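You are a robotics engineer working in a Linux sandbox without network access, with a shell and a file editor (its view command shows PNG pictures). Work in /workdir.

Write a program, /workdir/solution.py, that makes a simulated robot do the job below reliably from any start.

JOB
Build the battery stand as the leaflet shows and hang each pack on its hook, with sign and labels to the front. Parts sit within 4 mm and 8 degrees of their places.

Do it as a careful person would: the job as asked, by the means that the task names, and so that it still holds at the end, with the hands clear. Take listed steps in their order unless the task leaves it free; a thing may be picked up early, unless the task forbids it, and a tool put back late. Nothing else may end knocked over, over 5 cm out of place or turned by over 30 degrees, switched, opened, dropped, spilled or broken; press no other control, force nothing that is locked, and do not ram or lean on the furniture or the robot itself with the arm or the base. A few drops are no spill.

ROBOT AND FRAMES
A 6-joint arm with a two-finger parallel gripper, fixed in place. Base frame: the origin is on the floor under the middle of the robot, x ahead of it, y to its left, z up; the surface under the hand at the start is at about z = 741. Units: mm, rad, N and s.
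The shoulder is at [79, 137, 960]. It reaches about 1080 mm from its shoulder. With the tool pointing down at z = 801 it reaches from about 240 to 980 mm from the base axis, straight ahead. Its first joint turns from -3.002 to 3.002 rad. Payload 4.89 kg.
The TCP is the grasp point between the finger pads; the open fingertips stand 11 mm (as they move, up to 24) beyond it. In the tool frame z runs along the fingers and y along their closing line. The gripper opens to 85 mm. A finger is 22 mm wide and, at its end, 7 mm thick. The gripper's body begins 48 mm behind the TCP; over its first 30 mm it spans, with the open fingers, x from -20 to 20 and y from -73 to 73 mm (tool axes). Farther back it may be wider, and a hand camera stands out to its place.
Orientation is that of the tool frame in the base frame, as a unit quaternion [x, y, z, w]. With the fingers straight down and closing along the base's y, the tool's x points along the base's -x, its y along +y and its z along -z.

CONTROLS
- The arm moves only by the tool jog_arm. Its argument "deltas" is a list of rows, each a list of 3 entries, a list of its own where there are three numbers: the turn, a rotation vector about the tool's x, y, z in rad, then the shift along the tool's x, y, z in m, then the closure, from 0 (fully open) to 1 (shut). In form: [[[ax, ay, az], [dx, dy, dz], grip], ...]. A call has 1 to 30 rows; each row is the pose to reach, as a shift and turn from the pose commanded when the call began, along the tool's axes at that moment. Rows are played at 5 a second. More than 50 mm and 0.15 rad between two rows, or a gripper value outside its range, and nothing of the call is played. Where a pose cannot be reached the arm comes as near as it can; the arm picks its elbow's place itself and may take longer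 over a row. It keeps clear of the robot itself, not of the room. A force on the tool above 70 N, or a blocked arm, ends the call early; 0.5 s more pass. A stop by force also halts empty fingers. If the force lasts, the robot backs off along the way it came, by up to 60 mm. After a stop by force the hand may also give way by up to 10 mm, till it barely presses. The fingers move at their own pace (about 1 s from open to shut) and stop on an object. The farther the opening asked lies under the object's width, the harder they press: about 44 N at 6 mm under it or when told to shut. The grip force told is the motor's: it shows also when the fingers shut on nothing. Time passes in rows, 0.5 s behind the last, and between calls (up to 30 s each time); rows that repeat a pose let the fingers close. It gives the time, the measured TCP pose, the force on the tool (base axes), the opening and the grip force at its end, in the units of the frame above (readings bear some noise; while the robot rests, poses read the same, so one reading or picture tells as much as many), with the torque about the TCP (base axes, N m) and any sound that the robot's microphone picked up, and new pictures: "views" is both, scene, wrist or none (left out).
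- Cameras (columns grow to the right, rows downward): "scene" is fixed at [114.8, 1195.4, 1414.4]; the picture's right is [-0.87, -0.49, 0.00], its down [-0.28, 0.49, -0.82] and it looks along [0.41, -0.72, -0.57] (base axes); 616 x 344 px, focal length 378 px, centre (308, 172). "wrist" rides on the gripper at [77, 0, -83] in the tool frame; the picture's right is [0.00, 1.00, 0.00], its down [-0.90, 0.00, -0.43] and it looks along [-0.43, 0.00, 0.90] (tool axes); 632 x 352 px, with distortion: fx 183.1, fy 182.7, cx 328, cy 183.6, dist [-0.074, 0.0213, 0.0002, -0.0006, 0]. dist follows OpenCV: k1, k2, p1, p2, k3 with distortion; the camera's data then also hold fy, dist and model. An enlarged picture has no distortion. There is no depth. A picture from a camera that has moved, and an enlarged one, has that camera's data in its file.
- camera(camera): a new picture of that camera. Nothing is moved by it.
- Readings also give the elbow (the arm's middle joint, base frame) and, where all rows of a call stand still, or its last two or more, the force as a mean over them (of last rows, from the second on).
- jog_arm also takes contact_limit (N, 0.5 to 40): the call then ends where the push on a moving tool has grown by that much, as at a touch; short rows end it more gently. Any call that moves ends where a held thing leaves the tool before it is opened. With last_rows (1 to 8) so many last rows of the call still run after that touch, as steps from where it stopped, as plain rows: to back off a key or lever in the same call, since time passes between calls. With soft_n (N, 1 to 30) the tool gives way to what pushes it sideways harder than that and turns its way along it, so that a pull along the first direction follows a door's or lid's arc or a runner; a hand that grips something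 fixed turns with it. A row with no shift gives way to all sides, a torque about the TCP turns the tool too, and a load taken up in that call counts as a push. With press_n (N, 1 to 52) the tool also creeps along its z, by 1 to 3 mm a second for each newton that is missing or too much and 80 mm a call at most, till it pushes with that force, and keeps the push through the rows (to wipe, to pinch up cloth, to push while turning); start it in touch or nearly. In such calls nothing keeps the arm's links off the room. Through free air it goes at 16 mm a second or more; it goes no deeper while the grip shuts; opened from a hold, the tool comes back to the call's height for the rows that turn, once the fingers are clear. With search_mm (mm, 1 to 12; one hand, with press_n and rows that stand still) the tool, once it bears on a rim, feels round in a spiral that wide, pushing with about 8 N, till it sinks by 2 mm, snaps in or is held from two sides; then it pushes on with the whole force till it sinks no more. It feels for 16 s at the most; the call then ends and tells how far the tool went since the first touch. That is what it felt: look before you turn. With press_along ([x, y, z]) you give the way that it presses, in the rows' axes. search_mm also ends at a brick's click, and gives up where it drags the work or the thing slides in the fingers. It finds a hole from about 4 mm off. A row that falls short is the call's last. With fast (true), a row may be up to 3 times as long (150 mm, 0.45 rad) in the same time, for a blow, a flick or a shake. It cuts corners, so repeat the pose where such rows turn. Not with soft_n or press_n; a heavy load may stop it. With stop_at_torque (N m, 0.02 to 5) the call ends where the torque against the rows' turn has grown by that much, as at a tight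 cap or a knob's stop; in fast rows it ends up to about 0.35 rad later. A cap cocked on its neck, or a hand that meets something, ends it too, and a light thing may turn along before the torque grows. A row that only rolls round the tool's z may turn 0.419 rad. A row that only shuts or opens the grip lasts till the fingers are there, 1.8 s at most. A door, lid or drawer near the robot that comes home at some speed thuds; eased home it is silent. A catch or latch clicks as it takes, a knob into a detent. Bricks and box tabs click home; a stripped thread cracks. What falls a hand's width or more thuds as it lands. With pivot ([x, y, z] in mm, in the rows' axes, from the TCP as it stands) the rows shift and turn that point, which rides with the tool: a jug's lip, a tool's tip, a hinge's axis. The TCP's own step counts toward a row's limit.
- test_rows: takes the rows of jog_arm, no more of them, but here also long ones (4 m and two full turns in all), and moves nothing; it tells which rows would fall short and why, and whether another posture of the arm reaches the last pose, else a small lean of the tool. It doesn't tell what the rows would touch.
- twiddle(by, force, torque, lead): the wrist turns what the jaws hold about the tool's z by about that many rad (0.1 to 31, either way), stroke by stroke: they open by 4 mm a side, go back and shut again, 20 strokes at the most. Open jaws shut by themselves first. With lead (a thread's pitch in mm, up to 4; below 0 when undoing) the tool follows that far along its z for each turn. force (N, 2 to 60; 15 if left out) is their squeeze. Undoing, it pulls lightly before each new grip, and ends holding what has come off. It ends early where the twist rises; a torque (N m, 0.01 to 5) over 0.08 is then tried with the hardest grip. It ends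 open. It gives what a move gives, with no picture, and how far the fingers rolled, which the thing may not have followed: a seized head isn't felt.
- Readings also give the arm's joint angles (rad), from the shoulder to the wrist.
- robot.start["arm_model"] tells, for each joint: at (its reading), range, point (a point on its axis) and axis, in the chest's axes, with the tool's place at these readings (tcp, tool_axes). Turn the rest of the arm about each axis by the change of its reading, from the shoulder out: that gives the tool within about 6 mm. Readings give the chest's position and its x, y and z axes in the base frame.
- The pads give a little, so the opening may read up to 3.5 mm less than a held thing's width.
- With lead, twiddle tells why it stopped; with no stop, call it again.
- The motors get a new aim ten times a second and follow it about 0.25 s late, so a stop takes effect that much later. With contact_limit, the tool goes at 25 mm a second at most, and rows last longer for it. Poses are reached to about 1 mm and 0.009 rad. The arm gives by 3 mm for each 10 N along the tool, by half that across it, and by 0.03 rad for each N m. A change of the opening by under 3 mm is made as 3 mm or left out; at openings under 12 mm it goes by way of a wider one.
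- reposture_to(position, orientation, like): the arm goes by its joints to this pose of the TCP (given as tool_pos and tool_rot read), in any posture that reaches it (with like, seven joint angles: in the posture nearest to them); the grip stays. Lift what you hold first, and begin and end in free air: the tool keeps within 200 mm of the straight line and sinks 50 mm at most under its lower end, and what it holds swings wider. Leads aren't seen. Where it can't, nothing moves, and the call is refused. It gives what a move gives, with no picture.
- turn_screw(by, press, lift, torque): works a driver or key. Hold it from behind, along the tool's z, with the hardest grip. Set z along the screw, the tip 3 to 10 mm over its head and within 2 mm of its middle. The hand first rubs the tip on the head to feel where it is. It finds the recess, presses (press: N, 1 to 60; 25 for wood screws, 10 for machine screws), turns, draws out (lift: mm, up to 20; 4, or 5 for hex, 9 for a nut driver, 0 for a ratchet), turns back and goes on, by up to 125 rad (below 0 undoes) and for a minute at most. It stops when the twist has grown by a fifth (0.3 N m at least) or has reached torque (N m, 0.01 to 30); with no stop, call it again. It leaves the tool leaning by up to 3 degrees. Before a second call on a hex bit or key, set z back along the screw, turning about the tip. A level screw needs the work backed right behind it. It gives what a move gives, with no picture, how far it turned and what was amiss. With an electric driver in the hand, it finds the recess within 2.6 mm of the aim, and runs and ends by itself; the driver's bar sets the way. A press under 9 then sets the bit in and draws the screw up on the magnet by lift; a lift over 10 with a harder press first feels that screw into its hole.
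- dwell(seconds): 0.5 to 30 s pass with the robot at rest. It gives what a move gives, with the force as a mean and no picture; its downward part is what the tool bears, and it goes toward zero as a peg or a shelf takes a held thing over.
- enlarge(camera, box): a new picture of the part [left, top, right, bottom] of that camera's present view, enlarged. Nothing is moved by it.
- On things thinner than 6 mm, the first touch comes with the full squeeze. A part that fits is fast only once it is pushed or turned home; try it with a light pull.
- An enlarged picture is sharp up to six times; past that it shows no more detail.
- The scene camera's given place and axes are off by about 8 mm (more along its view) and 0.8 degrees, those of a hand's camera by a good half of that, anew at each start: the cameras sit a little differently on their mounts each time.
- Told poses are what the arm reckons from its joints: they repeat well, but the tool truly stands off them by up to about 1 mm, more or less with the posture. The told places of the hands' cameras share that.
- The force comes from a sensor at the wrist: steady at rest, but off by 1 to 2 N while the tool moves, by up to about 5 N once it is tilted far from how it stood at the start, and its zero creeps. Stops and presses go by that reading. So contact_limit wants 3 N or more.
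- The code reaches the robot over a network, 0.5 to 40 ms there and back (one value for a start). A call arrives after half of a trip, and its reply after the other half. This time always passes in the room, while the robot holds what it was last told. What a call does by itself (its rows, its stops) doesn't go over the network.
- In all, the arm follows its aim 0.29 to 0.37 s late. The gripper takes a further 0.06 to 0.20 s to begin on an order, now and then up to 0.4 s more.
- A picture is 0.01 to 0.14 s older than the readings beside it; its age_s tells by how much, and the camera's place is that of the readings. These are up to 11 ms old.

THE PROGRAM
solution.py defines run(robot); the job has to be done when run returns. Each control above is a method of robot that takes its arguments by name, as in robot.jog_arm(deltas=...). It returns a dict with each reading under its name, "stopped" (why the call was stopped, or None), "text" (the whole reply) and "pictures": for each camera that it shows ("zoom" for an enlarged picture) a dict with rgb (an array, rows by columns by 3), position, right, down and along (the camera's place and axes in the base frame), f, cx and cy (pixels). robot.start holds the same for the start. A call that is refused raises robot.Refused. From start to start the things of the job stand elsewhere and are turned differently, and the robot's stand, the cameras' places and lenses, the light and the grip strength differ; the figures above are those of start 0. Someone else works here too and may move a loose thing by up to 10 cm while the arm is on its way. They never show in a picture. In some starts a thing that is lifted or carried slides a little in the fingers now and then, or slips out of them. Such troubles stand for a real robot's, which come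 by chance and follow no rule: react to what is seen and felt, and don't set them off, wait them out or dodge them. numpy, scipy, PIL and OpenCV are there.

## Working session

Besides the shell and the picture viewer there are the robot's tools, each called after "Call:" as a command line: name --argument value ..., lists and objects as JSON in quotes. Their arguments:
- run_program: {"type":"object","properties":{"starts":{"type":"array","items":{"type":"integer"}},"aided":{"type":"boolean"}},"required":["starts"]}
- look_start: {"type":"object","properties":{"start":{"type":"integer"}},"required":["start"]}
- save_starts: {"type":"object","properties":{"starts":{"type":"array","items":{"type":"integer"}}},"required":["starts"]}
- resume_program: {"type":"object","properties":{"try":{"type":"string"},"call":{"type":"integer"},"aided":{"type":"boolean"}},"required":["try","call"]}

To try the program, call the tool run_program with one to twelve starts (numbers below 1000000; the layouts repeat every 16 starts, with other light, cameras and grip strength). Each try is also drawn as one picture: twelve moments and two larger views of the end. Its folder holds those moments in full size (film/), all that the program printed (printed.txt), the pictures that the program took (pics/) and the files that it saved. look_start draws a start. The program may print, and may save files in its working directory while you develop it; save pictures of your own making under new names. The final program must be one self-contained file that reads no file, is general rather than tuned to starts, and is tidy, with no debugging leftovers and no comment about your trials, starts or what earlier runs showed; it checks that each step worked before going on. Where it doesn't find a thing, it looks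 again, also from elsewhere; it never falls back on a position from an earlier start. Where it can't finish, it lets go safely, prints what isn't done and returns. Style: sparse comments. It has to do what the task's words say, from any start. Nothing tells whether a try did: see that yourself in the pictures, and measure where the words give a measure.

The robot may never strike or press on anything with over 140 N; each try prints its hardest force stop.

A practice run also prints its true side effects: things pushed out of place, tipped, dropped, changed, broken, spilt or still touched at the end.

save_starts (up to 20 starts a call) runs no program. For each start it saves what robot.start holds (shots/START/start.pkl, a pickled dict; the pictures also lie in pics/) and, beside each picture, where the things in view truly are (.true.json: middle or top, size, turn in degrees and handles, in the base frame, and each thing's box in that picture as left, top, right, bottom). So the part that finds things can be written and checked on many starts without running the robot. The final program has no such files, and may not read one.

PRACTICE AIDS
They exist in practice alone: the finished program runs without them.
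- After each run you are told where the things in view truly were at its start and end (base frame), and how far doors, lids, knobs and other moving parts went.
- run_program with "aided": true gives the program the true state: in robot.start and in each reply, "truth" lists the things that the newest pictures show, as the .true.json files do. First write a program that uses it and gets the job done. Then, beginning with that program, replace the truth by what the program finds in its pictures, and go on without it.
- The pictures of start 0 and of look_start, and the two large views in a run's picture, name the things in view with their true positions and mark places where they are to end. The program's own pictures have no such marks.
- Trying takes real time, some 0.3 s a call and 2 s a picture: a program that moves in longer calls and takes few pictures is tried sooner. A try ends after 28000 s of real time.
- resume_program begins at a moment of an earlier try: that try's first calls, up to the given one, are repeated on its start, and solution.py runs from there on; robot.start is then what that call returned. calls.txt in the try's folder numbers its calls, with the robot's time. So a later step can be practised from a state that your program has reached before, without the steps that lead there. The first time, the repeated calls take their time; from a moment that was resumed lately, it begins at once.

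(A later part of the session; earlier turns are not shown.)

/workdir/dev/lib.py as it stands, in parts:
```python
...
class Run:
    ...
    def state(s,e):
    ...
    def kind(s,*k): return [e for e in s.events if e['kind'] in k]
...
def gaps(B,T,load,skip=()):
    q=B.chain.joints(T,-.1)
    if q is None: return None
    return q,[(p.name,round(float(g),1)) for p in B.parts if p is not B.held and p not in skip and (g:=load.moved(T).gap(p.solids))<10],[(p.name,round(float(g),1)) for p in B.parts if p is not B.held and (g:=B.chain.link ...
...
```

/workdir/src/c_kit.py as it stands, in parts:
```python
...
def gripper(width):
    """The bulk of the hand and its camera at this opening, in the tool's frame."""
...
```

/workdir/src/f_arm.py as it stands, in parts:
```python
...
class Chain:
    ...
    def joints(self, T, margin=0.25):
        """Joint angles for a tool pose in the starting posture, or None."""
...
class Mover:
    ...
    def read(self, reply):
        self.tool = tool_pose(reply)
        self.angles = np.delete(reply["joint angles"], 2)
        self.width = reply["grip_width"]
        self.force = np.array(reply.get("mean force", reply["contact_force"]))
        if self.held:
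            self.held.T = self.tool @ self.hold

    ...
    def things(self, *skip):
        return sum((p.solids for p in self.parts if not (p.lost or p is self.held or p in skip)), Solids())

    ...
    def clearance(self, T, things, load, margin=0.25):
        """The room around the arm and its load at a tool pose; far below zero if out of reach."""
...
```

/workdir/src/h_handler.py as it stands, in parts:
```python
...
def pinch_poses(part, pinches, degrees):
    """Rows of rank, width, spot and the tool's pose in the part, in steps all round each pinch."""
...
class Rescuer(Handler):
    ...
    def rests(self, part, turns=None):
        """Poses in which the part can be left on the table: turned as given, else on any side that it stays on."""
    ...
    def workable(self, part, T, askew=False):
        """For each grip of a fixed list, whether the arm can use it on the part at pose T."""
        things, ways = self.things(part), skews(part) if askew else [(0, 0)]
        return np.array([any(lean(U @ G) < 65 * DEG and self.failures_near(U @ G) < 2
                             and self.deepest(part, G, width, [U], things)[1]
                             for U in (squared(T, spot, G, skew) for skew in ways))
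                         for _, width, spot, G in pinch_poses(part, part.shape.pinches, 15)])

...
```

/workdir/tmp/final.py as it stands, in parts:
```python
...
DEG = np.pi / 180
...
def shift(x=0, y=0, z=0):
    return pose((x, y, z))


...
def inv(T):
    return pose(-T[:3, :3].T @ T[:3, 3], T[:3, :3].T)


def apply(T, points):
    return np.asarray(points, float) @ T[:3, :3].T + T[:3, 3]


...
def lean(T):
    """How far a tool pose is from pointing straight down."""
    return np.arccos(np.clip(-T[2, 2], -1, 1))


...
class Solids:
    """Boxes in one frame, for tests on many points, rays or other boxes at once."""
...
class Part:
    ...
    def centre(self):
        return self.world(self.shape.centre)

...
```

View /workdir/tmp/a.png

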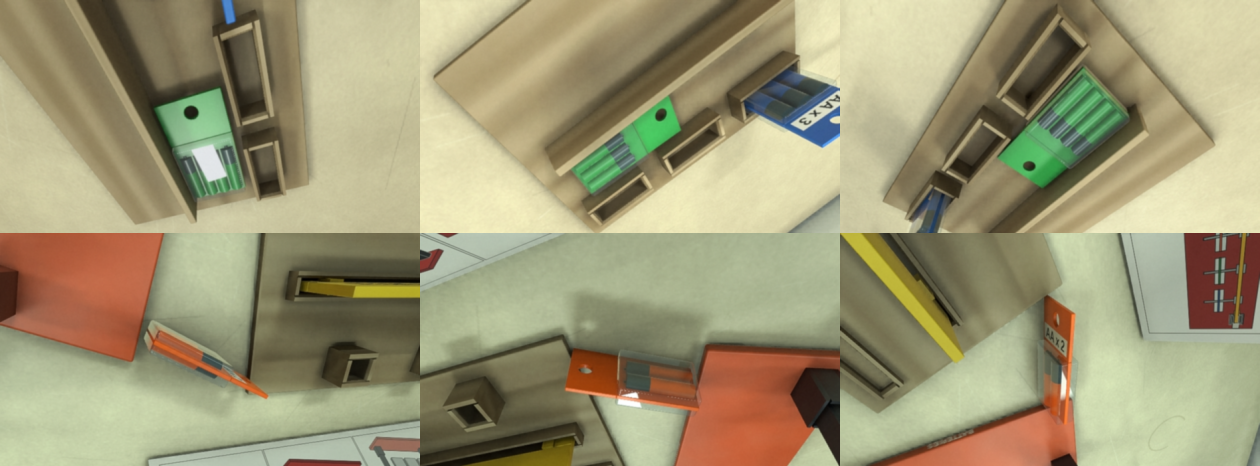

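```bash
cd /workdir && cat > tmp/t.py <<'E'
exec(open('/workdir/dev/lib.py').read())
R=Run('053_start415')
for e in R.kind('restage')[-13::6]:
    B=R.state(e); p=B.parts[e['index']]; W=inv(B.wall.T); things=B.things(p)
    print(apply(W,p.centre),'axis',(W@p.T)[:3,2],'workable',B.workable(p,p.T).sum(),B.workable(p,p.T,True).sum(),'rests',len(list(B.rests(p))))
    for _,width,spot,G in pinch_poses(p,p.shape.pinches[:2],15):
        T=p.T@G@shift(z=7)
        if lean(T)<35*DEG and apply(p.T,spot)[2]>p.centre[2]:
            g=gaps(B,T,gripper(width+14),[p]); print('  ',(W@T)[:3,2],(W@T)[:3,0],g and g[1:],[round(B.clearance(U,things,Solids())) if B.chain.joints(U) is not None else None for U in (T,T@shift(z=-70),shift(z=70)@T)])
print(apply(W,next(q for q in B.parts if q.name=='leaflet').T[:3,3]))
E
python tmp/t.py
```

```text
[-134.84  103.33   24.77] axis [-0.94  0.35  0.01] workable 6 10 rests 72
   [-0.47  0.18 -0.86] [ 0.81 -0.31 -0.51] ([], [('post', -4.9), ('cross bar', -0.3), ('hook', -4.8), ('hook', 8.3)]) [-5, 30, 30]
   [-0.25  0.09 -0.96] [ 0.9  -0.34 -0.27] ([], []) [30, 30, 30]
   [-0.01  0.   -1.  ] [ 0.94 -0.35 -0.01] ([('leaflet', 9.4)], []) [30, 30, 30]
   [ 0.23 -0.09 -0.97] [ 0.91 -0.34  0.25] ([('leaflet', 1.6)], []) [None, None, None]
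   [ 0.46 -0.17 -0.87] [ 0.81 -0.31  0.49] None [None, None, None]
   [ 0.46 -0.17 -0.87] [-0.81  0.31 -0.49] None [None, None, None]
   [ 0.23 -0.09 -0.97] [-0.91  0.34 -0.25] ([('leaflet', 1.6)], []) [None, None, None]
   [-0.01  0.   -1.  ] [-0.94  0.35  0.01] ([('leaflet', 9.4)], []) [30, 30, 30]
   [-0.25  0.09 -0.96] [-0.9   0.34  0.27] ([], []) [30, 30, 30]
   [-0.47  0.18 -0.86] [-0.81  0.31  0.51] ([], [('post', -5.0), ('cross bar', -0.3), ('hook', -5.1), ('hook', 8.0)]) [-5, 30, 30]
[-90.9   75.18  24.73] axis [-0.72  0.7   0.01] workable 9 9 rests 72
   [-0.36  0.35 -0.86] [ 0.62 -0.6  -0.51] ([('post', -0.8), ('hook', 5.9)], [('post', 15.2), ('cross bar', 1.1), ('hook', -0.2), ('hook', -6.9), ('hook', 19.4)]) [-7, 30, 30]
   [-0.19  0.18 -0.96] [ 0.69 -0.67 -0.27] ([], []) [30, 30, 30]
   [-0.01  0.   -1.  ] [ 0.72 -0.7  -0.01] ([], []) [30, 30, 30]
   [ 0.18 -0.18 -0.97] [ 0.69 -0.68  0.25] ([], []) [30, 30, 30]
   [ 0.35 -0.35 -0.87] [ 0.62 -0.61  0.49] None [None, None, None]
   [ 0.35 -0.35 -0.87] [-0.62  0.61 -0.49] None [None, None, None]
   [ 0.18 -0.18 -0.97] [-0.69  0.68 -0.25] ([('leaflet', -1.1)], []) [30, 30, 30]
   [-0.01  0.   -1.  ] [-0.72  0.7   0.01] ([], []) [30, 30, 30]
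   [-0.19  0.18 -0.96] [-0.69  0.67  0.27] ([], []) [30, 30, 30]
   [-0.36  0.35 -0.86] [-0.62  0.6   0.51] ([('hook', 3.9)], [('post', 15.8), ('cross bar', 1.1), ('hook', -0.5), ('hook', -6.9), ('hook', 19.4)]) [-7, 30, 30]
[-105.63   49.53   24.65] axis [-0.89  0.46  0.01] workable 10 10 rests 72
   [-0.45  0.23 -0.86] [ 0.77 -0.39 -0.51] ([('post', -1.4), ('hook', -4.8)], [('cross bar', 7.1), ('hook', 3.6), ('hook', 0.7)]) [1, 30, 30]
   [-0.24  0.12 -0.96] [ 0.86 -0.44 -0.27] ([], []) [30, 30, 30]
   [-0.01  0.   -1.  ] [ 0.89 -0.46 -0.01] ([], []) [30, 30, 30]
   [ 0.22 -0.12 -0.97] [ 0.86 -0.44  0.25] ([], []) [30, 30, 30]
   [ 0.44 -0.23 -0.87] [ 0.78 -0.4   0.49] None [None, None, None]
   [ 0.44 -0.23 -0.87] [-0.78  0.4  -0.49] None [None, None, None]
   [ 0.22 -0.12 -0.97] [-0.86  0.44 -0.25] ([], []) [30, 30, 30]
   [-0.01  0.   -1.  ] [-0.89  0.46  0.01] ([], []) [30, 30, 30]
   [-0.24  0.12 -0.96] [-0.86  0.44  0.27] ([], []) [30, 30, 30]
   [-0.45  0.23 -0.86] [-0.77  0.39  0.51] ([('hook', -4.8)], [('cross bar', 6.8), ('hook', 3.3), ('hook', 0.7)]) [1, 30, 30]
[-270.11  226.88    0.43]
```

```bash
cd /workdir && cat src/*.py > solution.py && python -c "import ast;ast.parse(open('solution.py').read())" && wc -l solution.py src/*.py && ls && ls dev keep && diff -r src keep/src052 && echo same
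```

```text
  1914 solution.py
   106 src/a_geom.py
   158 src/b_parts.py
    97 src/c_kit.py
   226 src/d_vision.py
   139 src/e_finder.py
   238 src/f_arm.py
   252 src/g_observer.py
   139 src/g_survey.py
   329 src/h_handler.py
   230 src/i_builder.py
  3828 total
dev
keep
old
pics
runs
shots
solution.py
src
start0
tmp
dev:
base0.py
brief.sh
collect.py
collect2.py
collect3.py
drop.py
drop2.py
ed.py
flip.py
judge.py
judge2.py
leaf.py
lib.py
log.py
mkresume.py
mont.py
odd.sh
p3010.py
phantom.py
proto.py
side.py
span.sh
survey.py
t_alike.py
t_bridge.py
t_camo.py
t_col.py
t_conf.py
t_ex1.py
t_exam.py
t_exam2.py
t_exam3.py
t_find.py
t_leaf.py
t_pres.py
t_pres2.py
t_pres3.py
t_regauge.py
t_rescue.py
t_rescue2.py
t_rescue3.py
t_rescue4.py
t_slot.py
t_spot.py
t_start.py
t_survey.py
t_tell.py
t_tell2.py
tab.py
tile.py

keep:
solution_final031.py
solution_final044.py
src020
src025
src031
src041
src044
src048
src052
same
```

```bash
cd /workdir && cat src/h_handler.py
```

```text
# ---------------------------------------------------------------- handling

# The part's pose (for a twin, maybe turned round), the tool's pose in it, and the opening to come with.
Grip = collections.namedtuple("Grip", "T tool opening")


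def pinch_poses(part, pinches, degrees):
    """Rows of rank, width, spot and the tool's pose in the part, in steps all round each pinch."""
    angles = np.arange(0, 360, degrees) * DEG
    for (rank, (axis, width, spot)), angle, side in itertools.product(enumerate(pinches), angles, SIDES):
        y, spot = side * np.eye(3)[axis], np.array(spot) * part.scale
        z = turn(y * angle)[:3, (axis + 1) % 3]
        yield rank, width * part.scale, spot, pose(spot, np.c_[np.cross(y, z), y, z]) @ shift(z=-fingertip(width))


def skews(part):
    """Pairs of the degrees by which the closing fingers may tip the part and twist it."""
    twists = (-36, -18, 18, 36) if part.shape is HOOK else ()
    return [(0, 0)] if part.base else [(0, 0), (-13, 0), (13, 0)] + [(0, twist) for twist in twists]


def squared(T, spot, G, skew):
    """The pose that the fingers press a part into if they come askew."""
    return T @ pose(spot) @ turn((G[:3, 0] * skew[0] + T[2, :3] * skew[1]) * DEG) @ pose(-spot)


def slenderness(part, T):
    """The part's height at pose T, over the width that it stands on."""
    corners = part.shape.solids.corners()
    heights = corners @ T[2, :3]
    sole = np.ptp(corners[heights < heights.min() + 0.5], axis=0)
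    return np.ptp(heights) / max(np.median(sole), 0.1)


class Handler(Surveyor):
    """Grips parts, carries them and puts them down."""
    PAD = np.array(list(itertools.product(range(-10, 11, 4), SIDES, (-2, -3.5, -5, -7, -9, -12, -16, -20))))

    def __init__(self, robot):
        super().__init__(robot)
        self.failed_grips = []

    def grips(self, part, origin, goal, pinches):
        """Rows of cost, the part's poses before and after the fingers close, the tool's pose in it, and width."""
        starts = [origin, origin @ FLIP] if part.shape.twin else [origin]
        for rank, width, spot, G in pinch_poses(part, pinches, 7.5):
            for T, skew in itertools.product(starts, skews(part)):
                start = squared(T, spot, G, skew)
                a, b = lean(start @ G), lean(goal @ G)
                if a < (95 if width < 8 else 65) * DEG and b < 65 * DEG:
                    blind = max(0, spot[0] * G[0, 0])
                    failures = self.failures_near(start @ G) + self.failures_near(goal @ G)
                    cost = a * a + b * b + 0.05 * rank + 0.016 * blind + 0.03 * norm(skew) + 0.7 * failures
                    yield cost, T, start, G, width

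    def plan(self, part, origin, goal, pinches):
        """The best grip for taking the part from one pose to another, or None."""
        things, best, chosen = self.things(part), np.inf, None
        for cost, T, start, G, width in sorted(self.grips(part, origin, goal, pinches), key=lambda row: row[0]):
            if cost >= best:
                break
            G, touch = self.deepest(part, G, width, (start, goal), things)
            if touch and gripper(width + 14).moved(start @ G).gap(part.placed(T).solids) > 0.5:
                a, b = (self.chain.joints(U @ G)[5] for U in (start, goal))
                cost += 0.02 * (abs(a) + abs(b) + abs(a - b)) + max(abs(a), abs(b), 2.7) - 2.7 + 8 / touch
                cost += self.chain.joints(shift(z=70) @ goal @ shift(y=-55) @ G) is None
                if cost < best:
                    best, chosen = cost, Grip(T, inv(T) @ start @ G, width + 14)
        return chosen

    def failures_near(self, T):
        return sum(norm((T - F)[:3, 3]) < 30 and norm(turn_of(inv(F) @ T)) < 20 * DEG for F in self.failed_grips)

    def deepest(self, part, G, width, places, things):
        """The grip, pushed on as far as there is room at all places, and how much of a pad then touches."""
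        if any(gripper(width + 14).moved(T @ G @ shift(z=-11)).gap(things, 2) < 1 for T in places):
            return G, 0
        body = part.shape.solids.moved(np.eye(4), part.scale)
        bulk = gripper(width) + sum((gripper(width + 14).moved(shift(z=-z)) for z in (0, 25, 50, 70)), Solids())
        for depth in np.arange(10, -12, -1.5):
            H = G @ shift(z=depth)
            if (gripper(width + 2).moved(H).gap(body, 2) > 0.5
                    and all(bulk.moved(T @ H).gap(things, 2) > 1 for T in places)):
                pads = self.PAD * (1, width / 2 - 0.3, 1) + Z * fingertip(width)
                touch = body.contain(apply(H, pads)).sum() / 2
                stops = (U for T in places for U in (T @ H, T @ H @ shift(z=-70), shift(z=70) @ T @ H))
                return H, touch * (touch >= 4 and all(self.clearance(U, things, Solids()) > 8 for U in stops))
        return G, 0

    def hover(self, T, opening):
        """Brings the open hand before a grip, which counts as failed if there is no way to it."""
        self.grip(opening)
        self.failed_grips.append(T)
        self.go(T @ shift(z=-70))
        self.failed_grips.pop()

    def take(self, part, grip):
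        """Closes the fingers on the part."""
        part.T, G = grip.T, grip.tool
        self.hover(part.T @ G, grip.opening)
        if not self.confirm(part):
            self.relocate(part)
            if norm(part.corners - part.placed(grip.T).corners).max() > 5:
                raise Trouble(f"the {part.name} has moved")
            self.hover(part.T @ G, grip.opening)
        T = part.T @ G
        self.failed_grips.append(T)
        self.move(T @ shift(z=-55))
        if not self.move(T @ shift(z=-2), 5, contact_limit=8):
            self.settle(T, 15 * Z)
        elif norm((T - self.tool)[:3, 3]) > 5:
            raise Trouble(f"something is in the way of the {part.name}")
        self.grip(0)
        self.play([self.aim] * 2)
        self.hold = self.seat(part)
        self.held, part.base, part.source = part, None, part.T
        self.failed_grips.pop()

    def seat(self, part):
        """The part's pose in the closed fingers, by the pinch that the opening tells of."""
        hold, pads = inv(self.tool) @ part.T, shift(z=fingertip(self.width) - 8)
        options = [(abs(hold[1, axis]), hold[:3, axis] * np.sign(hold[1, axis]), spot)
                   for axis, width, spot in part.shape.pinches
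                   if -3.5 < self.width - width * part.scale < 2.5 and abs(hold[1, axis]) > 0.15]
        if self.width < 1 or not options:
            part.lost = True
            raise Trouble(f"the fingers missed the {part.name}")
        _, axis, spot = best_of(options)
        hold = pads @ turn(swing(axis, Y)) @ inv(pads) @ hold
        return shift(y=-apply(hold, np.array(spot) * part.scale)[1]) @ hold

    def lift(self):
        """Raises the held part: straight up, or at a slant if something stands over it or the hand."""
        part, start, things = self.held, self.aim, self.things(self.table)
        bulk = gripper(self.width).moved(start)

        def room(way):
            steps = [pose(far * way) for far in range(10, 51, 10)]
            return min(min(bulk.moved(D).gap(things), part.solids.moved(D).gap(things) + 6, 3) for D in steps)

        standing_post = part.shape is POST and abs(part.T[2, 2]) > 0.98
        ways = [Z] if standing_post else [Z, -start[:3, 2], *unit(ring(2 * Z, 1)), *unit(ring(Z, 2))]
        if self.move(pose(50 * max(ways, key=room)) @ start, 5, contact_limit=15):
            self.failed_grips.append(start)
            self.move(start, 3, contact_limit=8)
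            self.release()
            raise Trouble(f"the {part.name} is caught")

    def regauge(self):
        """Sees how the held part sits in the fingers now: as before, slid down, or turned between them."""
        part, scene, closing = self.held, self.mounts["scene"], self.tool[:3, 1]
        shots = [self.look(part.corners, camera, 20) for camera in self.mounts]
        for shot in shots:
            shot.cover = self.bulk()
        across = unit(np.cross(Z, closing))
        down = np.cross(across, closing)
        pads = inv(part.T) @ pose(apply(self.tool, Z * (fingertip(self.width) - 10)), np.c_[across, closing, down])
        straight = leeway(0.3, 0.4, 0.7, 0.2, 0.25, 0.2, frame=pads)
        turned = leeway(1, 0.4, 2, 0.2, 5, 0.2, frame=pads)
        cases = ([(slide, straight, 0.02 * (slide != 0)) for slide in range(-6, 31, 2)]
                 + [(slide, turned, 0.045) for slide in (0, 6, 14, 22)] + [(0, 0.4 * turned, 0.02)])
        fits, others, calibrated = [], self.screens(part), scene.T
        for slide, room, handicap in cases:
            guess = part.placed(pose(slide * down) @ part.T)
            score = fit([(guess, shot) for shot in shots], {guess: room, scene: leeway(1, 1)}, others, trust=0.2)
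            fits.append((score - handicap, guess.T))
            scene.T = calibrated
        part.T = best_of(fits)[1]
        self.hold = inv(self.tool) @ part.T

    def lower(self, height, beyond=7):
        """Lowers the held part until it bears on something; returns how far above the height that is."""
        for limit in (5, 9):
            way = max(self.held.T[2, 3] - height, 0)
            steps = np.r_[np.arange(1.5, min(way, 8), 1.5), np.arange(9, way - 1, 3), way + np.arange(beyond)]
            stopped = self.play([shift(z=-z) @ self.aim for z in steps], contact_limit=limit)
            left = self.held.T[2, 3] - height
            if not stopped or left < 2.5 or way - left < 9:
                break
        return left

    def release(self):
        """Lets go, backs off and opens the hand."""
        self.held = None
        if self.closure == 1 and self.width > 1:
            self.grip(self.width + 12)
        way_back = (self.aim @ shift(z=-z) for z in (5, 15, 30, 50, 70, 70))
        self.play([self.aim] + [T for T in way_back if self.headroom(T, 0) > 5])
        self.spread()

    def spread(self):
        """Opens the empty hand as far as there is room."""
        things = self.things()
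        self.grip(next((w for w in range(85, int(self.width), -10) if gripper(w).moved(self.tool).gap(things) > 3),
                       self.width))


class Rescuer(Handler):
    """Gets a part that lies badly into a pose from which it can be fitted."""
    # An upturned plate that is left leaning like this lies down flat.
    LEANING = [turn(X * angle * DEG) for angle in (-130, 130, -148, 148)]

    def free_spots(self, part):
        """Spots on the table with room around them, at a handy distance from the arm."""
        x, y = np.array([600, 350]) - 90 - 0.4 * part.shape.size.max()
        grid = self.wall.world(list(itertools.product(np.linspace(-x, x, 41), np.linspace(-y, y - 50, 21), [0])))
        grid[:, 2] = self.table.T[2, 3]
        things = self.things(part, self.table)
        low, high = (things.distances(grid + z * Z).min(axis=0) for z in (0, 150))
        merit = np.minimum(low, 130) + 0.2 * high - 0.2 * np.abs(norm((grid - self.chain.points[0])[:, :2]) - 560)
        spots = []
        for spot in grid[np.argsort(-merit)]:
            if len(spots) < 3 and all(norm(spot - other) > 180 for other in spots):
                spots.append(spot)
        return spots

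    def rests(self, part, turns=None):
        """Poses in which the part can be left on the table: turned as given, else on any side that it stays on."""
        things = self.things(part, self.table)
        turns = turns or [Q for Q in QUARTER_TURNS if slenderness(part, Q) < 12]
        for Q, yaw, spot in itertools.product(turns, (0, 45 * DEG), self.free_spots(part)):
            low = part.placed(Q).solids.corners()[:, 2].min()
            rest = upright(spot, heading(self.wall.T[:3, 0]) + yaw) @ shift(*-part.placed(Q).centre[:2], -low) @ Q
            if part.placed(rest).solids.gap(things) > 15:
                yield rest

    def workable(self, part, T, askew=False):
        """For each grip of a fixed list, whether the arm can use it on the part at pose T."""
        things, ways = self.things(part), skews(part) if askew else [(0, 0)]
        return np.array([any(lean(U @ G) < 65 * DEG and self.failures_near(U @ G) < 2
                             and self.deepest(part, G, width, [U], things)[1]
                             for U in (squared(T, spot, G, skew) for skew in ways))
                         for _, width, spot, G in pinch_poses(part, part.shape.pinches, 15)])

    def bridges(self, step):
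        """Poses in which the part lies flat across its two posts, so that it can be taken by its faces."""
        part, solids = step.part, step.part.shape.solids
        balance = np.average(solids.centres, axis=0, weights=solids.halves.prod(axis=1)) * part.scale
        a, b = (post.world((0, 0, POST.size[2] + 3)) for post in step.supports)
        rests = [upright((a + b) / 2, heading(way * (b - a))) @ turn(X * face * np.pi / 2) @ pose(-balance)
                 for way, face in itertools.product(SIDES, SIDES)]
        grips = [(rest, self.plan(part, rest, step.place(), step.pinches)) for rest in rests]
        return [rest for rest, _ in sorted((row for row in grips if row[1]), key=lambda row: lean(row[1].tool))]

    def stages(self, step):
        """The rests that the part can be taken to, those with the easiest way on to its goal first."""
        part, goal = step.part, step.place()
        first = self.workable(part, part.T, askew=True)
        if not (self.held or first.any()):
            return []
        last = sum(self.workable(part, T) for T in ([goal, goal @ FLIP] if part.shape.twin else [goal]))
        last[len(last) * len(step.pinches) // len(part.shape.pinches):] = 0
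        rests = list(self.rests(part))
        able = np.array([last] + [self.workable(part, rest) for rest in rests], float)
        risks = np.array([0] + [slenderness(part, rest) / 8 for rest in rests])
        costs = dijkstra(1 + 2 / (able @ able.T + 0.01) + risks, indices=0)[1:]
        shared = able[1:] @ (first | bool(self.held))
        flat = self.bridges(step) + list(self.rests(part, self.LEANING)) if len(step.supports) == 2 else []
        return flat + [rests[k] for k in np.argsort(costs + 1 / (shared + 0.01)) if shared[k]]

    def put_down(self, rests):
        """Leaves the held part in the first of these poses that the grip allows."""
        things = self.things()
        for rest in rests:
            T = rest @ inv(self.hold)
            room = self.clearance(T, things, gripper(self.width) + gripper(self.width + 12), 0.15)
            route = room > -2 and self.route(shift(z=35) @ T)
            if route:
                self.go(shift(z=35) @ T, route)
                self.regauge()
                T = shift(z=12) @ rest @ inv(self.hold)
                if not self.move(T, 5, contact_limit=5):
                    self.settle(T, self.hold[:3, 3])
                self.lower(rest[2, 3], 25)
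                return self.release()
        raise Trouble(f"there is nowhere to put the {self.held.name}")

    def restage(self, step):
        """Takes the part one stage nearer to a pose from which it can go to its goal."""
        part, stages = step.part, self.stages(step)
        for rest in stages:
            grip = self.plan(part, part.T, rest, part.shape.pinches)
            if grip:
                self.take(part, grip)
                self.lift()
                self.regauge()
                return self.put_down([rest] + stages)
        self.shove(part)

    def shoves(self, part):
        """Rows of cost and the tool's poses before and after a push that may make the part easier to grip."""
        things, overhead = self.things(part), Solids.of([Box(60, 60, (40, 300))])
        length = np.eye(3)[part.shape.size.argmax()] * part.shape.size
        heights = part.solids.corners()[:, 2]
        level = heights.min() + np.clip(0.3 * np.ptp(heights), 2, 5)
        for azimuth, far in itertools.product(np.arange(0, 360, 30) * DEG, (25, 50, 80)):
            way = direction(azimuth, 90 * DEG)
            end = part.placed(pose(far * way) @ part.T)
            blocked = sum(part.solids.moved(pose(s * way + 4 * Z)).gap(things) < 0 for s in range(5, far + 1, 5))
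            room = overhead.moved(pose(end.centre)).gap(things)
            cost = blocked - np.log(1 + self.workable(part, end.T).sum()) - room / 40
            for share in (0, -0.3, 0.3):
                tip = part.world(part.shape.centre + share * length)
                while part.solids.distances(tip + np.outer(range(0, 60, 10), Z)).min() < 18:
                    tip = tip - 2 * way
                for yaw, tilt, roll in itertools.product(range(0, 360, 45), (10, 30, 45, 58), (0, 180)):
                    tip[2] = level + 7 * np.sin(tilt * DEG)
                    A = hand(tip, azimuth + yaw * DEG, tilt * DEG) @ turn(Z * roll * DEG) @ shift(z=-fingertip(0))
                    yield cost + abs(share) + tilt / 150 + self.failures_near(A), A, pose((far + 10) * way) @ A

    def shove(self, part):
        """Pushes a part that can't be gripped aside with the closed fingers."""
        before, after, back = self.things(), self.things(part), shift(z=-70)
        self.grip(0)
        for _, A, B in sorted(self.shoves(part), key=lambda row: row[0]):
            if all(gripper(0).moved(T).gap(things, 2) > 1 and self.clearance(T, things, Solids()) > 8
                   for a, b, things in ((A, B, after), (A @ back, A, before), (B, B @ back, after))
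                   for T in np.linspace(a, b, 6)):
                self.failed_grips.append(A)
                self.go(A @ back)
                part.lost = True
                if not self.move(A, 5, contact_limit=5):
                    self.move(B, 5, contact_limit=5)
                    part.T = pose(0.7 * (self.tool - A)[:3, 3]) @ part.T
                self.release()
                return self.track(min(self.carriers(), key=lambda carrier: norm(carrier.centre - part.centre)))
        raise Trouble(f"the fingers can't get at the {part.name}")
```

```bash
cd /workdir && cat src/i_builder.py && cat dev/lib.py && cat dev/t_rescue4.py
```

```text
# ---------------------------------------------------------------- building

class Step:
    """A part, the parts that carry it, and its place on them as a function of their present poses.

    depth: how far it is lowered into them; a pack, which is threaded on, has none."""

    def __init__(self, part, supports, place, depth=0):
        self.part, self.supports, self.place, self.depth = part, supports, place, depth * part.scale
        self.pinches = part.shape.pinches if depth else part.shape.pinches[:2]
        self.checked, self.tries, self.balks = False, 0, 0

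    def sits(self, mm, degrees):
        part, goal = self.part, self.place()
        turns = [norm(turn_of(inv(T) @ part.T)) for T in ([goal, goal @ FLIP] if part.shape.twin else [goal])]
        return not part.lost and norm(part.centre - part.placed(goal).centre) < mm and min(turns) < degrees * DEG


def leaflet(foot, parts):
    """The steps in the leaflet's order: posts, cross bar, hooks, packs, sign."""
    posts, (bar,), hooks, (sign,) = ([p for p in parts if p.shape is shape] for shape in (POST, BAR, HOOK, SIGN))
    packs = [next(p for p in parts if p.shape is shape) for shape in PACKS.values()]

    def facing(at, line):
        return upright(at, heading(line * np.sign(line @ foot.T[:3, 0])))

    def in_forks(z):
        a, b = (post.world((0, 0, 170)) for post in posts)
        return facing((a + b) / 2, b - a) @ shift(z=(z - 170) * foot.scale)

    def on_bar(x):
        return facing(bar.world((0, 0, 22)), bar.T[:3, 0]) @ pose(np.array([x, 0, -20]) * foot.scale)

    def on_peg(hook, spot=PEG[-1] - 3 * Z):
        return facing(hook.world(spot), hook.T[:3, 0]) @ pose(-HOLE * foot.scale)

    sockets = sorted((-100, 100), key=lambda x: -norm(foot.world((x, 30, 0)) - sign.centre))
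    place = functools.partial
    return ([Step(post, [foot], place(foot.at, x, 30, 12), 38) for post, x in zip(posts, sockets)]
            + [Step(bar, posts, place(in_forks, 137), 38)]
            + [Step(hook, [bar], place(on_bar, x), 20) for hook, x in zip(hooks, HOOK_PLACES.values())]
            + [Step(pack, [hook], place(on_peg, hook)) for pack, hook in zip(packs, hooks)]
            + [Step(sign, posts, place(in_forks, 159), 16)])


class Builder(Rescuer):
    """Works through the leaflet, checking each step and doing it again where need be."""
    TRIES = 14
    OFFSETS = [(0, 0), (0, 1), (0, -1), (1, 0), (-1, 0), (1, 1.5), (-1, -1.5), (-1, 1.5), (1, -1.5)]

    def __init__(self, robot):
        super().__init__(robot)
        self.foot, self.steps = None, []

    def pending(self):
        return [step for step in self.steps if not (step.checked and step.sits(12, 20))]

    def step_of(self, part):
        return next(step for step in self.steps if step.part is part)

    def leads(self, part):
        """A part that was lost near its place, or near where it was taken, may have fallen in there."""
        for T in (self.step_of(part).place(), part.source):
            if T is not None and norm((part.placed(T).centre - part.centre)[:2]) < 40:
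                yield part.placed(T)
        yield from super().leads(part)

    def pull_out(self, step):
        """Lifts the held part, or draws it off the peg that it hangs on."""
        if step.depth or step.supports[0].solids.distances(step.part.world([HOLE])).min() > 6:
            return self.lift()
        for spot in PEG[2::-1]:
            self.move(step.place(spot) @ inv(self.hold), 3, contact_limit=6)

    def approach(self, step):
        """Brings the held part near its place, and makes sure of how both stand."""
        stops = [shift(z=step.depth + 30)] if step.depth else [shift(0, -55, 120), shift(0, -55, 7)]
        for stop in stops:
            self.go(step.place() @ stop @ inv(self.hold))
            eye = (self.tool @ CAMERA)[:3, 3]
            if not self.confirm(min(step.supports, key=lambda part: norm(part.centre - eye))):
                self.relocate(*step.supports)
                if self.pending()[0] is not step:
                    raise Trouble("the stand has come apart")
                self.go(step.place() @ stop @ inv(self.hold))
        self.regauge()

    def insert(self, step, x, y):
        """Lowers the held part into its supports; returns whether it went home."""
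        goal = step.place() @ shift(1.2 * x, 1.2 * y)
        T = shift(z=step.depth + 3) @ goal @ inv(self.hold)
        self.move(shift(z=12) @ T, 10)
        if not self.move(T, 3, contact_limit=5):
            self.settle(T, self.hold[:3, 3])
            left = self.lower(goal[2, 3])
            if left < 3:
                return True
            if left < step.depth - 6:
                self.regauge()
                if step.sits(step.depth if step.balks else 5, 4):
                    return True
        self.move(shift(z=T[2, 3] + 25 - self.aim[2, 3]) @ self.aim, 5)
        return False

    def hang(self, step, x, z):
        """Threads the held pack onto its peg; returns whether the peg then bears it."""
        poses = [step.place(spot) @ shift(3 * x, 0, 3 * z) @ inv(self.hold) for spot in PEG]
        hole, along = apply(self.hold, HOLE * self.held.scale), step.place()[:3, 1]
        way_back = [self.aim]
        self.move(poses[0], 5)
        free = self.weigh()
        for T in poses:
            if self.move(T, 3, contact_limit=4) or abs((self.weigh() - free) @ along) > 2:
                break
            self.settle(T, hole)
            way_back.insert(0, T)
        else:
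            for _ in range(8):
                self.play([shift(z=-1) @ self.aim])
                if (self.weigh() - free)[2] > 1.2:
                    return True
        for T in way_back:
            self.move(T, 3)
        return False

    def straighten(self, posts):
        """Rocks the posts upright by the held sign, since the packs have drawn them forward in their sockets."""
        sag = np.mean([post.world((0, 0, 170)) - post.world((0, 0, 19)) for post in posts], axis=0)
        plumb = shift(*-np.clip(sag[:2], -2.5, 2.5)) @ self.aim
        for T in (pose(4 * self.foot.T[:3, 1]) @ plumb, plumb):
            self.move(T, 1.5, contact_limit=6)

    def check(self, step):
        part = step.part
        self.locate(*step.supports, part)
        if part.strayed and part.shape is POST and step.sits(4, 8):
            part.T = self.sight_fork(part)
        elif part.strayed:
            part.T = self.right_way_round(part, part.T, part.shots, 0.03)
        step.checked = step.sits(4, 8)
        if step.checked:
            part.base = step.supports[0] if len(step.supports) == 1 else self.foot

    def put_aside(self):
        step = self.step_of(self.held)
        self.failed_grips.append(step.place() @ inv(self.hold))
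        self.put_down(self.stages(step))

    def perform(self, step):
        part = step.part
        step.balks += self.held is part
        if self.held and (self.held is not part or step.balks % 2 == 0):
            self.put_aside()
        self.locate(*step.supports)
        if self.pending()[0] is not step:
            raise Trouble("the stand has come apart")
        if not self.held:
            self.locate(part)
            if step.sits(4, 8):
                return self.check(step)
            grip = self.plan(part, part.T, step.place(), step.pinches)
            if not grip or self.failures_near(grip.T @ grip.tool) > 1:
                return self.restage(step)
            self.take(part, grip)
            self.pull_out(step)
        self.approach(step)
        for offset in self.OFFSETS[:5 + 4 * step.balks]:
            if self.clearance(step.place() @ inv(self.hold), self.things(), gripper(self.width), 0.1) < -1:
                self.put_aside()
                raise Trouble(f"the {part.name} has turned in the fingers")
            if (self.insert if step.depth else self.hang)(step, *offset):
                if part.shape is SIGN:
                    self.straighten(step.supports)
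                part.T, part.base, self.held = step.place(), self.foot, None
                self.release()
                return self.check(step)
            self.regauge()
        raise Trouble(f"the {part.name} won't go into its place")

    def inspect(self):
        """Looks at every part of the finished stand."""
        self.locate(self.foot, *(step.part for step in self.steps))
        for step in self.steps:
            if not step.sits(4, 8):
                self.check(step)

    def build(self):
        for attempt in range(3):
            try:
                self.foot = self.survey()
                break
            except Trouble as trouble:
                if attempt == 2:
                    raise
                print(f"Looking again: {trouble}.")
        self.steps = leaflet(self.foot, self.parts)
        while self.pending():
            step = self.pending()[0]
            step.tries += 1
            if step.tries > self.TRIES:
                raise Trouble(f"the {step.part.name} could not be fitted")
            try:
                self.perform(step)
                if not self.pending():
                    self.inspect()
            except Trouble as trouble:
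                print(f"Trying again: {trouble}.")
                if self.closure and not self.held:
                    self.release()

    def stand_clear(self):
        try:
            if self.held:
                self.put_down(self.rests(self.held))
            self.lookout(self.chain.bearing(self.tool[:3, 3]))
        except (Trouble, self.robot.Refused):
            self.release()


def run(robot):
    builder = Builder(robot)
    try:
        builder.build()
        print("The stand is built and the packs hang on their hooks.")
    except (Trouble, robot.Refused) as trouble:
        undone = ", ".join(step.part.name for step in builder.pending()) or "everything"
        print(f"Stopped: {trouble}. Not done: {undone}.")
    builder.stand_clear()
import glob, pickle, sys, time, os
from PIL import Image
for _f in sorted(glob.glob('/workdir/src/*.py')): exec(compile(open(_f).read(),_f,'exec'))
np.set_printoptions(precision=2,suppress=True,linewidth=170)
def draw(shot,parts,others=(),k=1,crop=None):
    im=cv2.resize((255*(shot.rgb.clip(0,255)/255)**.75).astype(np.uint8),None,fx=k,fy=k,interpolation=cv2.INTER_CUBIC)
    for part in parts:
        e=Edges(part,shot,part.solids+(others or Solids())+shot.cover)
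        if not e.count: continue
        e.measure(4); pl,m=e.nearest(np.zeros(e.count),1.)
        for p,w in zip(e.pixels,m):
            cv2.circle(im,tuple(np.rint(((p+.5)*k-.5)*16).astype(int)),12,(0,255,0) if w>.4 else (255,0,255),-1,cv2.LINE_AA,4)
    return im
def tile(ims,cols,name='tmp/a.png',sc=1):
    h=max(i.shape[0] for i in ims); w=max(i.shape[1] for i in ims); rows=(len(ims)+cols-1)//cols
    M=np.zeros((h*rows,w*cols,3),np.uint8)
    for k,i in enumerate(ims): M[k//cols*h:k//cols*h+i.shape[0],k%cols*w:k%cols*w+i.shape[1]]=i
    if sc!=1: M=cv2.resize(M,None,fx=sc,fy=sc,interpolation=cv2.INTER_AREA)
    Image.fromarray(M).save('/workdir/'+name)
def show(T): return f'{T[:3,3]} {turn_of(T)/DEG}'
def merit(sights,others,width):
    tot=0;n=0
    for part,shot in sights:
        e=Edges(part,shot,part.solids+(others or Solids())+shot.cover)
        if e.count:
            e.measure(int(3*width+1)); tot+=e.nearest(np.zeros(e.count),width)[1]@e.weight; n+=e.weight.sum()
    return tot/max(n,1)
def tune(make,P,sets,refit,plan=((3,2.),(1.5,1.5),(.6,1.),(.4,1.))):
    def put(Q):
        sh=make(**Q)
        for sights,_ in sets:
            for part,_ in sights: part.shape=sh
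    for span,width in plan:
        for k in P:
            xs=P[k]+np.linspace(-span,span,9); ys=[]
            for x in xs:
                put({**P,k:x}); ys.append(np.mean([merit(s,o,width) for s,o in sets]))
            P[k]=round(float(xs[np.argmax(ndimage.gaussian_filter1d(ys,.7,mode='nearest'))]),2)
        put(P); r=refit()
    print(P,r)
    return P
def grid(im,u0,u1,v0,v1,k,st=5):
    im=np.ascontiguousarray(im); o=im.copy()
    for u in range(int(np.ceil(u0/st))*st,int(u1),st):
        x=int((u-u0)*k); cv2.line(o,(x,0),(x,9999),(255,0,0) if u%(2*st) else (0,0,255),1)
        if u%(2*st)==0: cv2.putText(im,str(u),(x+2,12),0,.4,(0,0,0),1)
    for v in range(int(np.ceil(v0/st))*st,int(v1),st):
        y=int((v1-v)*k); cv2.line(o,(0,y),(9999,y),(255,0,0) if v%(2*st) else (0,0,255),1)
        if v%(2*st)==0: cv2.putText(im,str(v),(2,y-2),0,.4,(0,0,0),1)
    return cv2.addWeighted(im,.7,o,.3,0)
def ortho(shot,O,U,V,u0,u1,v0,v1,k,st=5):
    u,v=np.meshgrid(np.arange(u0,u1,1/k),np.arange(v1,v0,-1/k))
    im=shot.sample(shot.project(O+u[...,None]*U+v[...,None]*V)).astype(np.uint8)
    return grid(im,u0,u1,v0,v1,k,st)
SH={'table':TABLE,'pedestal':PEDESTAL,'foot':FOOT,'sign':SIGN,'cross bar':BAR,'bar':BAR,'post':POST,'hook':HOOK,'fb':FRAME_BOARD,'hb':HOOK_BOARD,'leaflet':LEAFLET,'wall':WALL,**{c+' pack':PACKS[c] for c in PACKS}}
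NAMES={'post':'forked post','cross bar':'cross bar','sign':'header sign','hook':'display hook','foot':'stand foot','fb':'frame parts board','hb':'hook and battery board',**{c+' pack':'battery pack' for c in PACKS}}
def load_old(f):
    L=pickle.load(open(f,'rb'))
    for r in L:
        m=Mount(); m.T=r['mount']; r['shot']=Shot(r['pic'],m,Solids(*r['cover']),r['most']); ps=[]
        for n,k,T,sc,lost in r['parts']:
            p=Part(n,PACKS[k] if k else SH[n],T,sc); p.lost=lost; p.key=k; ps.append(p)
        r['parts']=ps
    return L
SETS=[f for f in sorted(glob.glob('/workdir/runs/01[12]_*/data.pkl')) if os.path.getsize(f)>1e5]
class Run:
    def __init__(s,d):
        s.d=d=d if d.startswith('/') else '/workdir/runs/'+d; s.name=d.split('/')[-1].replace('_start','/')
        s.log,s.events=pickle.load(open(d+'/data.pkl','rb')); s.files=sorted(glob.glob(d+'/pics/*_zoom.png'),key=lambda f:int(f.split('/')[-1].split('_')[0]))
    def rgb(s,n):
        r=s.log[n]
        return cv2.imdecode(r['jpg'],1) if 'jpg' in r else np.array(Image.open(s.files[n]).convert('RGB'))
    def shot(s,n,mounts):
        r=s.log[n]; x=Shot({**r['pic'],'rgb':s.rgb(n)},mounts[r['camera']],Solids(*r['cover']),r['most']); x.truth=r['truth']; x.n=n; return x
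    def state(s,e):
        B=Builder.__new__(Builder); B.parts=[]
        for n,T,sc,lost in e['parts']:
            p=Part(n,SH[n],T,sc); p.lost=lost; B.parts.append(p)
            if n=='leaflet' and s.name<'015':
                t=[t for r in s.log for t in r['truth'] if 'leaf' in t['name']][0]; p.T=upright(np.r_[t['centre'][:2],t['foot_top_z'][0]],t['yaw']*DEG)
        B.chain=Chain(pickle.load(open('/workdir/shots/%d/start.pkl'%(int(s.name.split('/')[1])%16),'rb'))); B.failed_grips=[]; B.robot=type('R',(),dict(test_rows=lambda **k:dict(text=''))); B.table=B.parts[0]; B.pedestal=next(p for p in B.parts if p.name=='pedestal'); B.closure=0; B.wall=next((p for p in B.parts if p.name=='wall'),None); B.mounts={}
        for k,T in e['mounts'].items(): B.mounts[k]=Mount(); B.mounts[k].T=T
        r=s.log[min(e['first'],len(s.log)-1)]; B.tool=e.get('tool',r['tool']); B.width=e.get('width',r['width']); B.aim=B.tool
        for p,b in zip(B.parts,e.get('bases',[])): p.base=None if b is None else B.parts[b]
        B.held=None if e['held'] is None else B.parts[e['held']]
        if B.held: B.hold=inv(B.tool)@B.held.T
        B.shot=lambda n:s.shot(n,B.mounts); it=itertools.count(e['first'])
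        B.look=lambda *a,**k:B.shot(next(it)); B.view=B.go=lambda *a,**k:None; B.tour=lambda p,az,*a,**k:az
        return B
    def kind(s,*k): return [e for e in s.events if e['kind'] in k]
def runs(pat): return [Run(os.path.dirname(f)) for p in pat.split(',') for f in sorted(glob.glob(f'/workdir/runs/{p}*/data.pkl'.replace('/*/','/')))]
def true_of(p,shots):
    ts=[t for x in shots for t in x.truth if t['name']==NAMES[p.name]]
    return min(ts,key=lambda t:norm(p.centre-t['centre'])) if ts else None
def label(im,t):
    im=np.ascontiguousarray(im); cv2.putText(im,t,(3,14),0,.45,(0,0,0),3); cv2.putText(im,t,(3,14),0,.45,(255,255,0),1); return im
def fitto(im,w,h):
    k=min(w/im.shape[1],h/im.shape[0]); return cv2.resize(im,None,fx=k,fy=k,interpolation=cv2.INTER_AREA if k<1 else cv2.INTER_CUBIC)
def gaps(B,T,load,skip=()):
    q=B.chain.joints(T,-.1)
    if q is None: return None
    return q,[(p.name,round(float(g),1)) for p in B.parts if p is not B.held and p not in skip and (g:=load.moved(T).gap(p.solids))<10],[(p.name,round(float(g),1)) for p in B.parts if p is not B.held and (g:=B.chain.links(q).gap(p.solids))<20]
def steps_of(B): return leaflet(next(p for p in B.parts if p.name=='foot'),B.parts)
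__name__='x'; exec(open('/workdir/dev/t_rescue.py').read())
for a in sys.argv[1:]:
    r,n=a.split(':'); R=Run(r)
    for e in R.kind('restage')[:int(n)]:
        B=R.state(e); p=B.parts[e['index']]; st=[s for s in steps_of(B) if s.part is p][0]
        print(r,e['call'],p.name,solve(B,st),flush=True)
```

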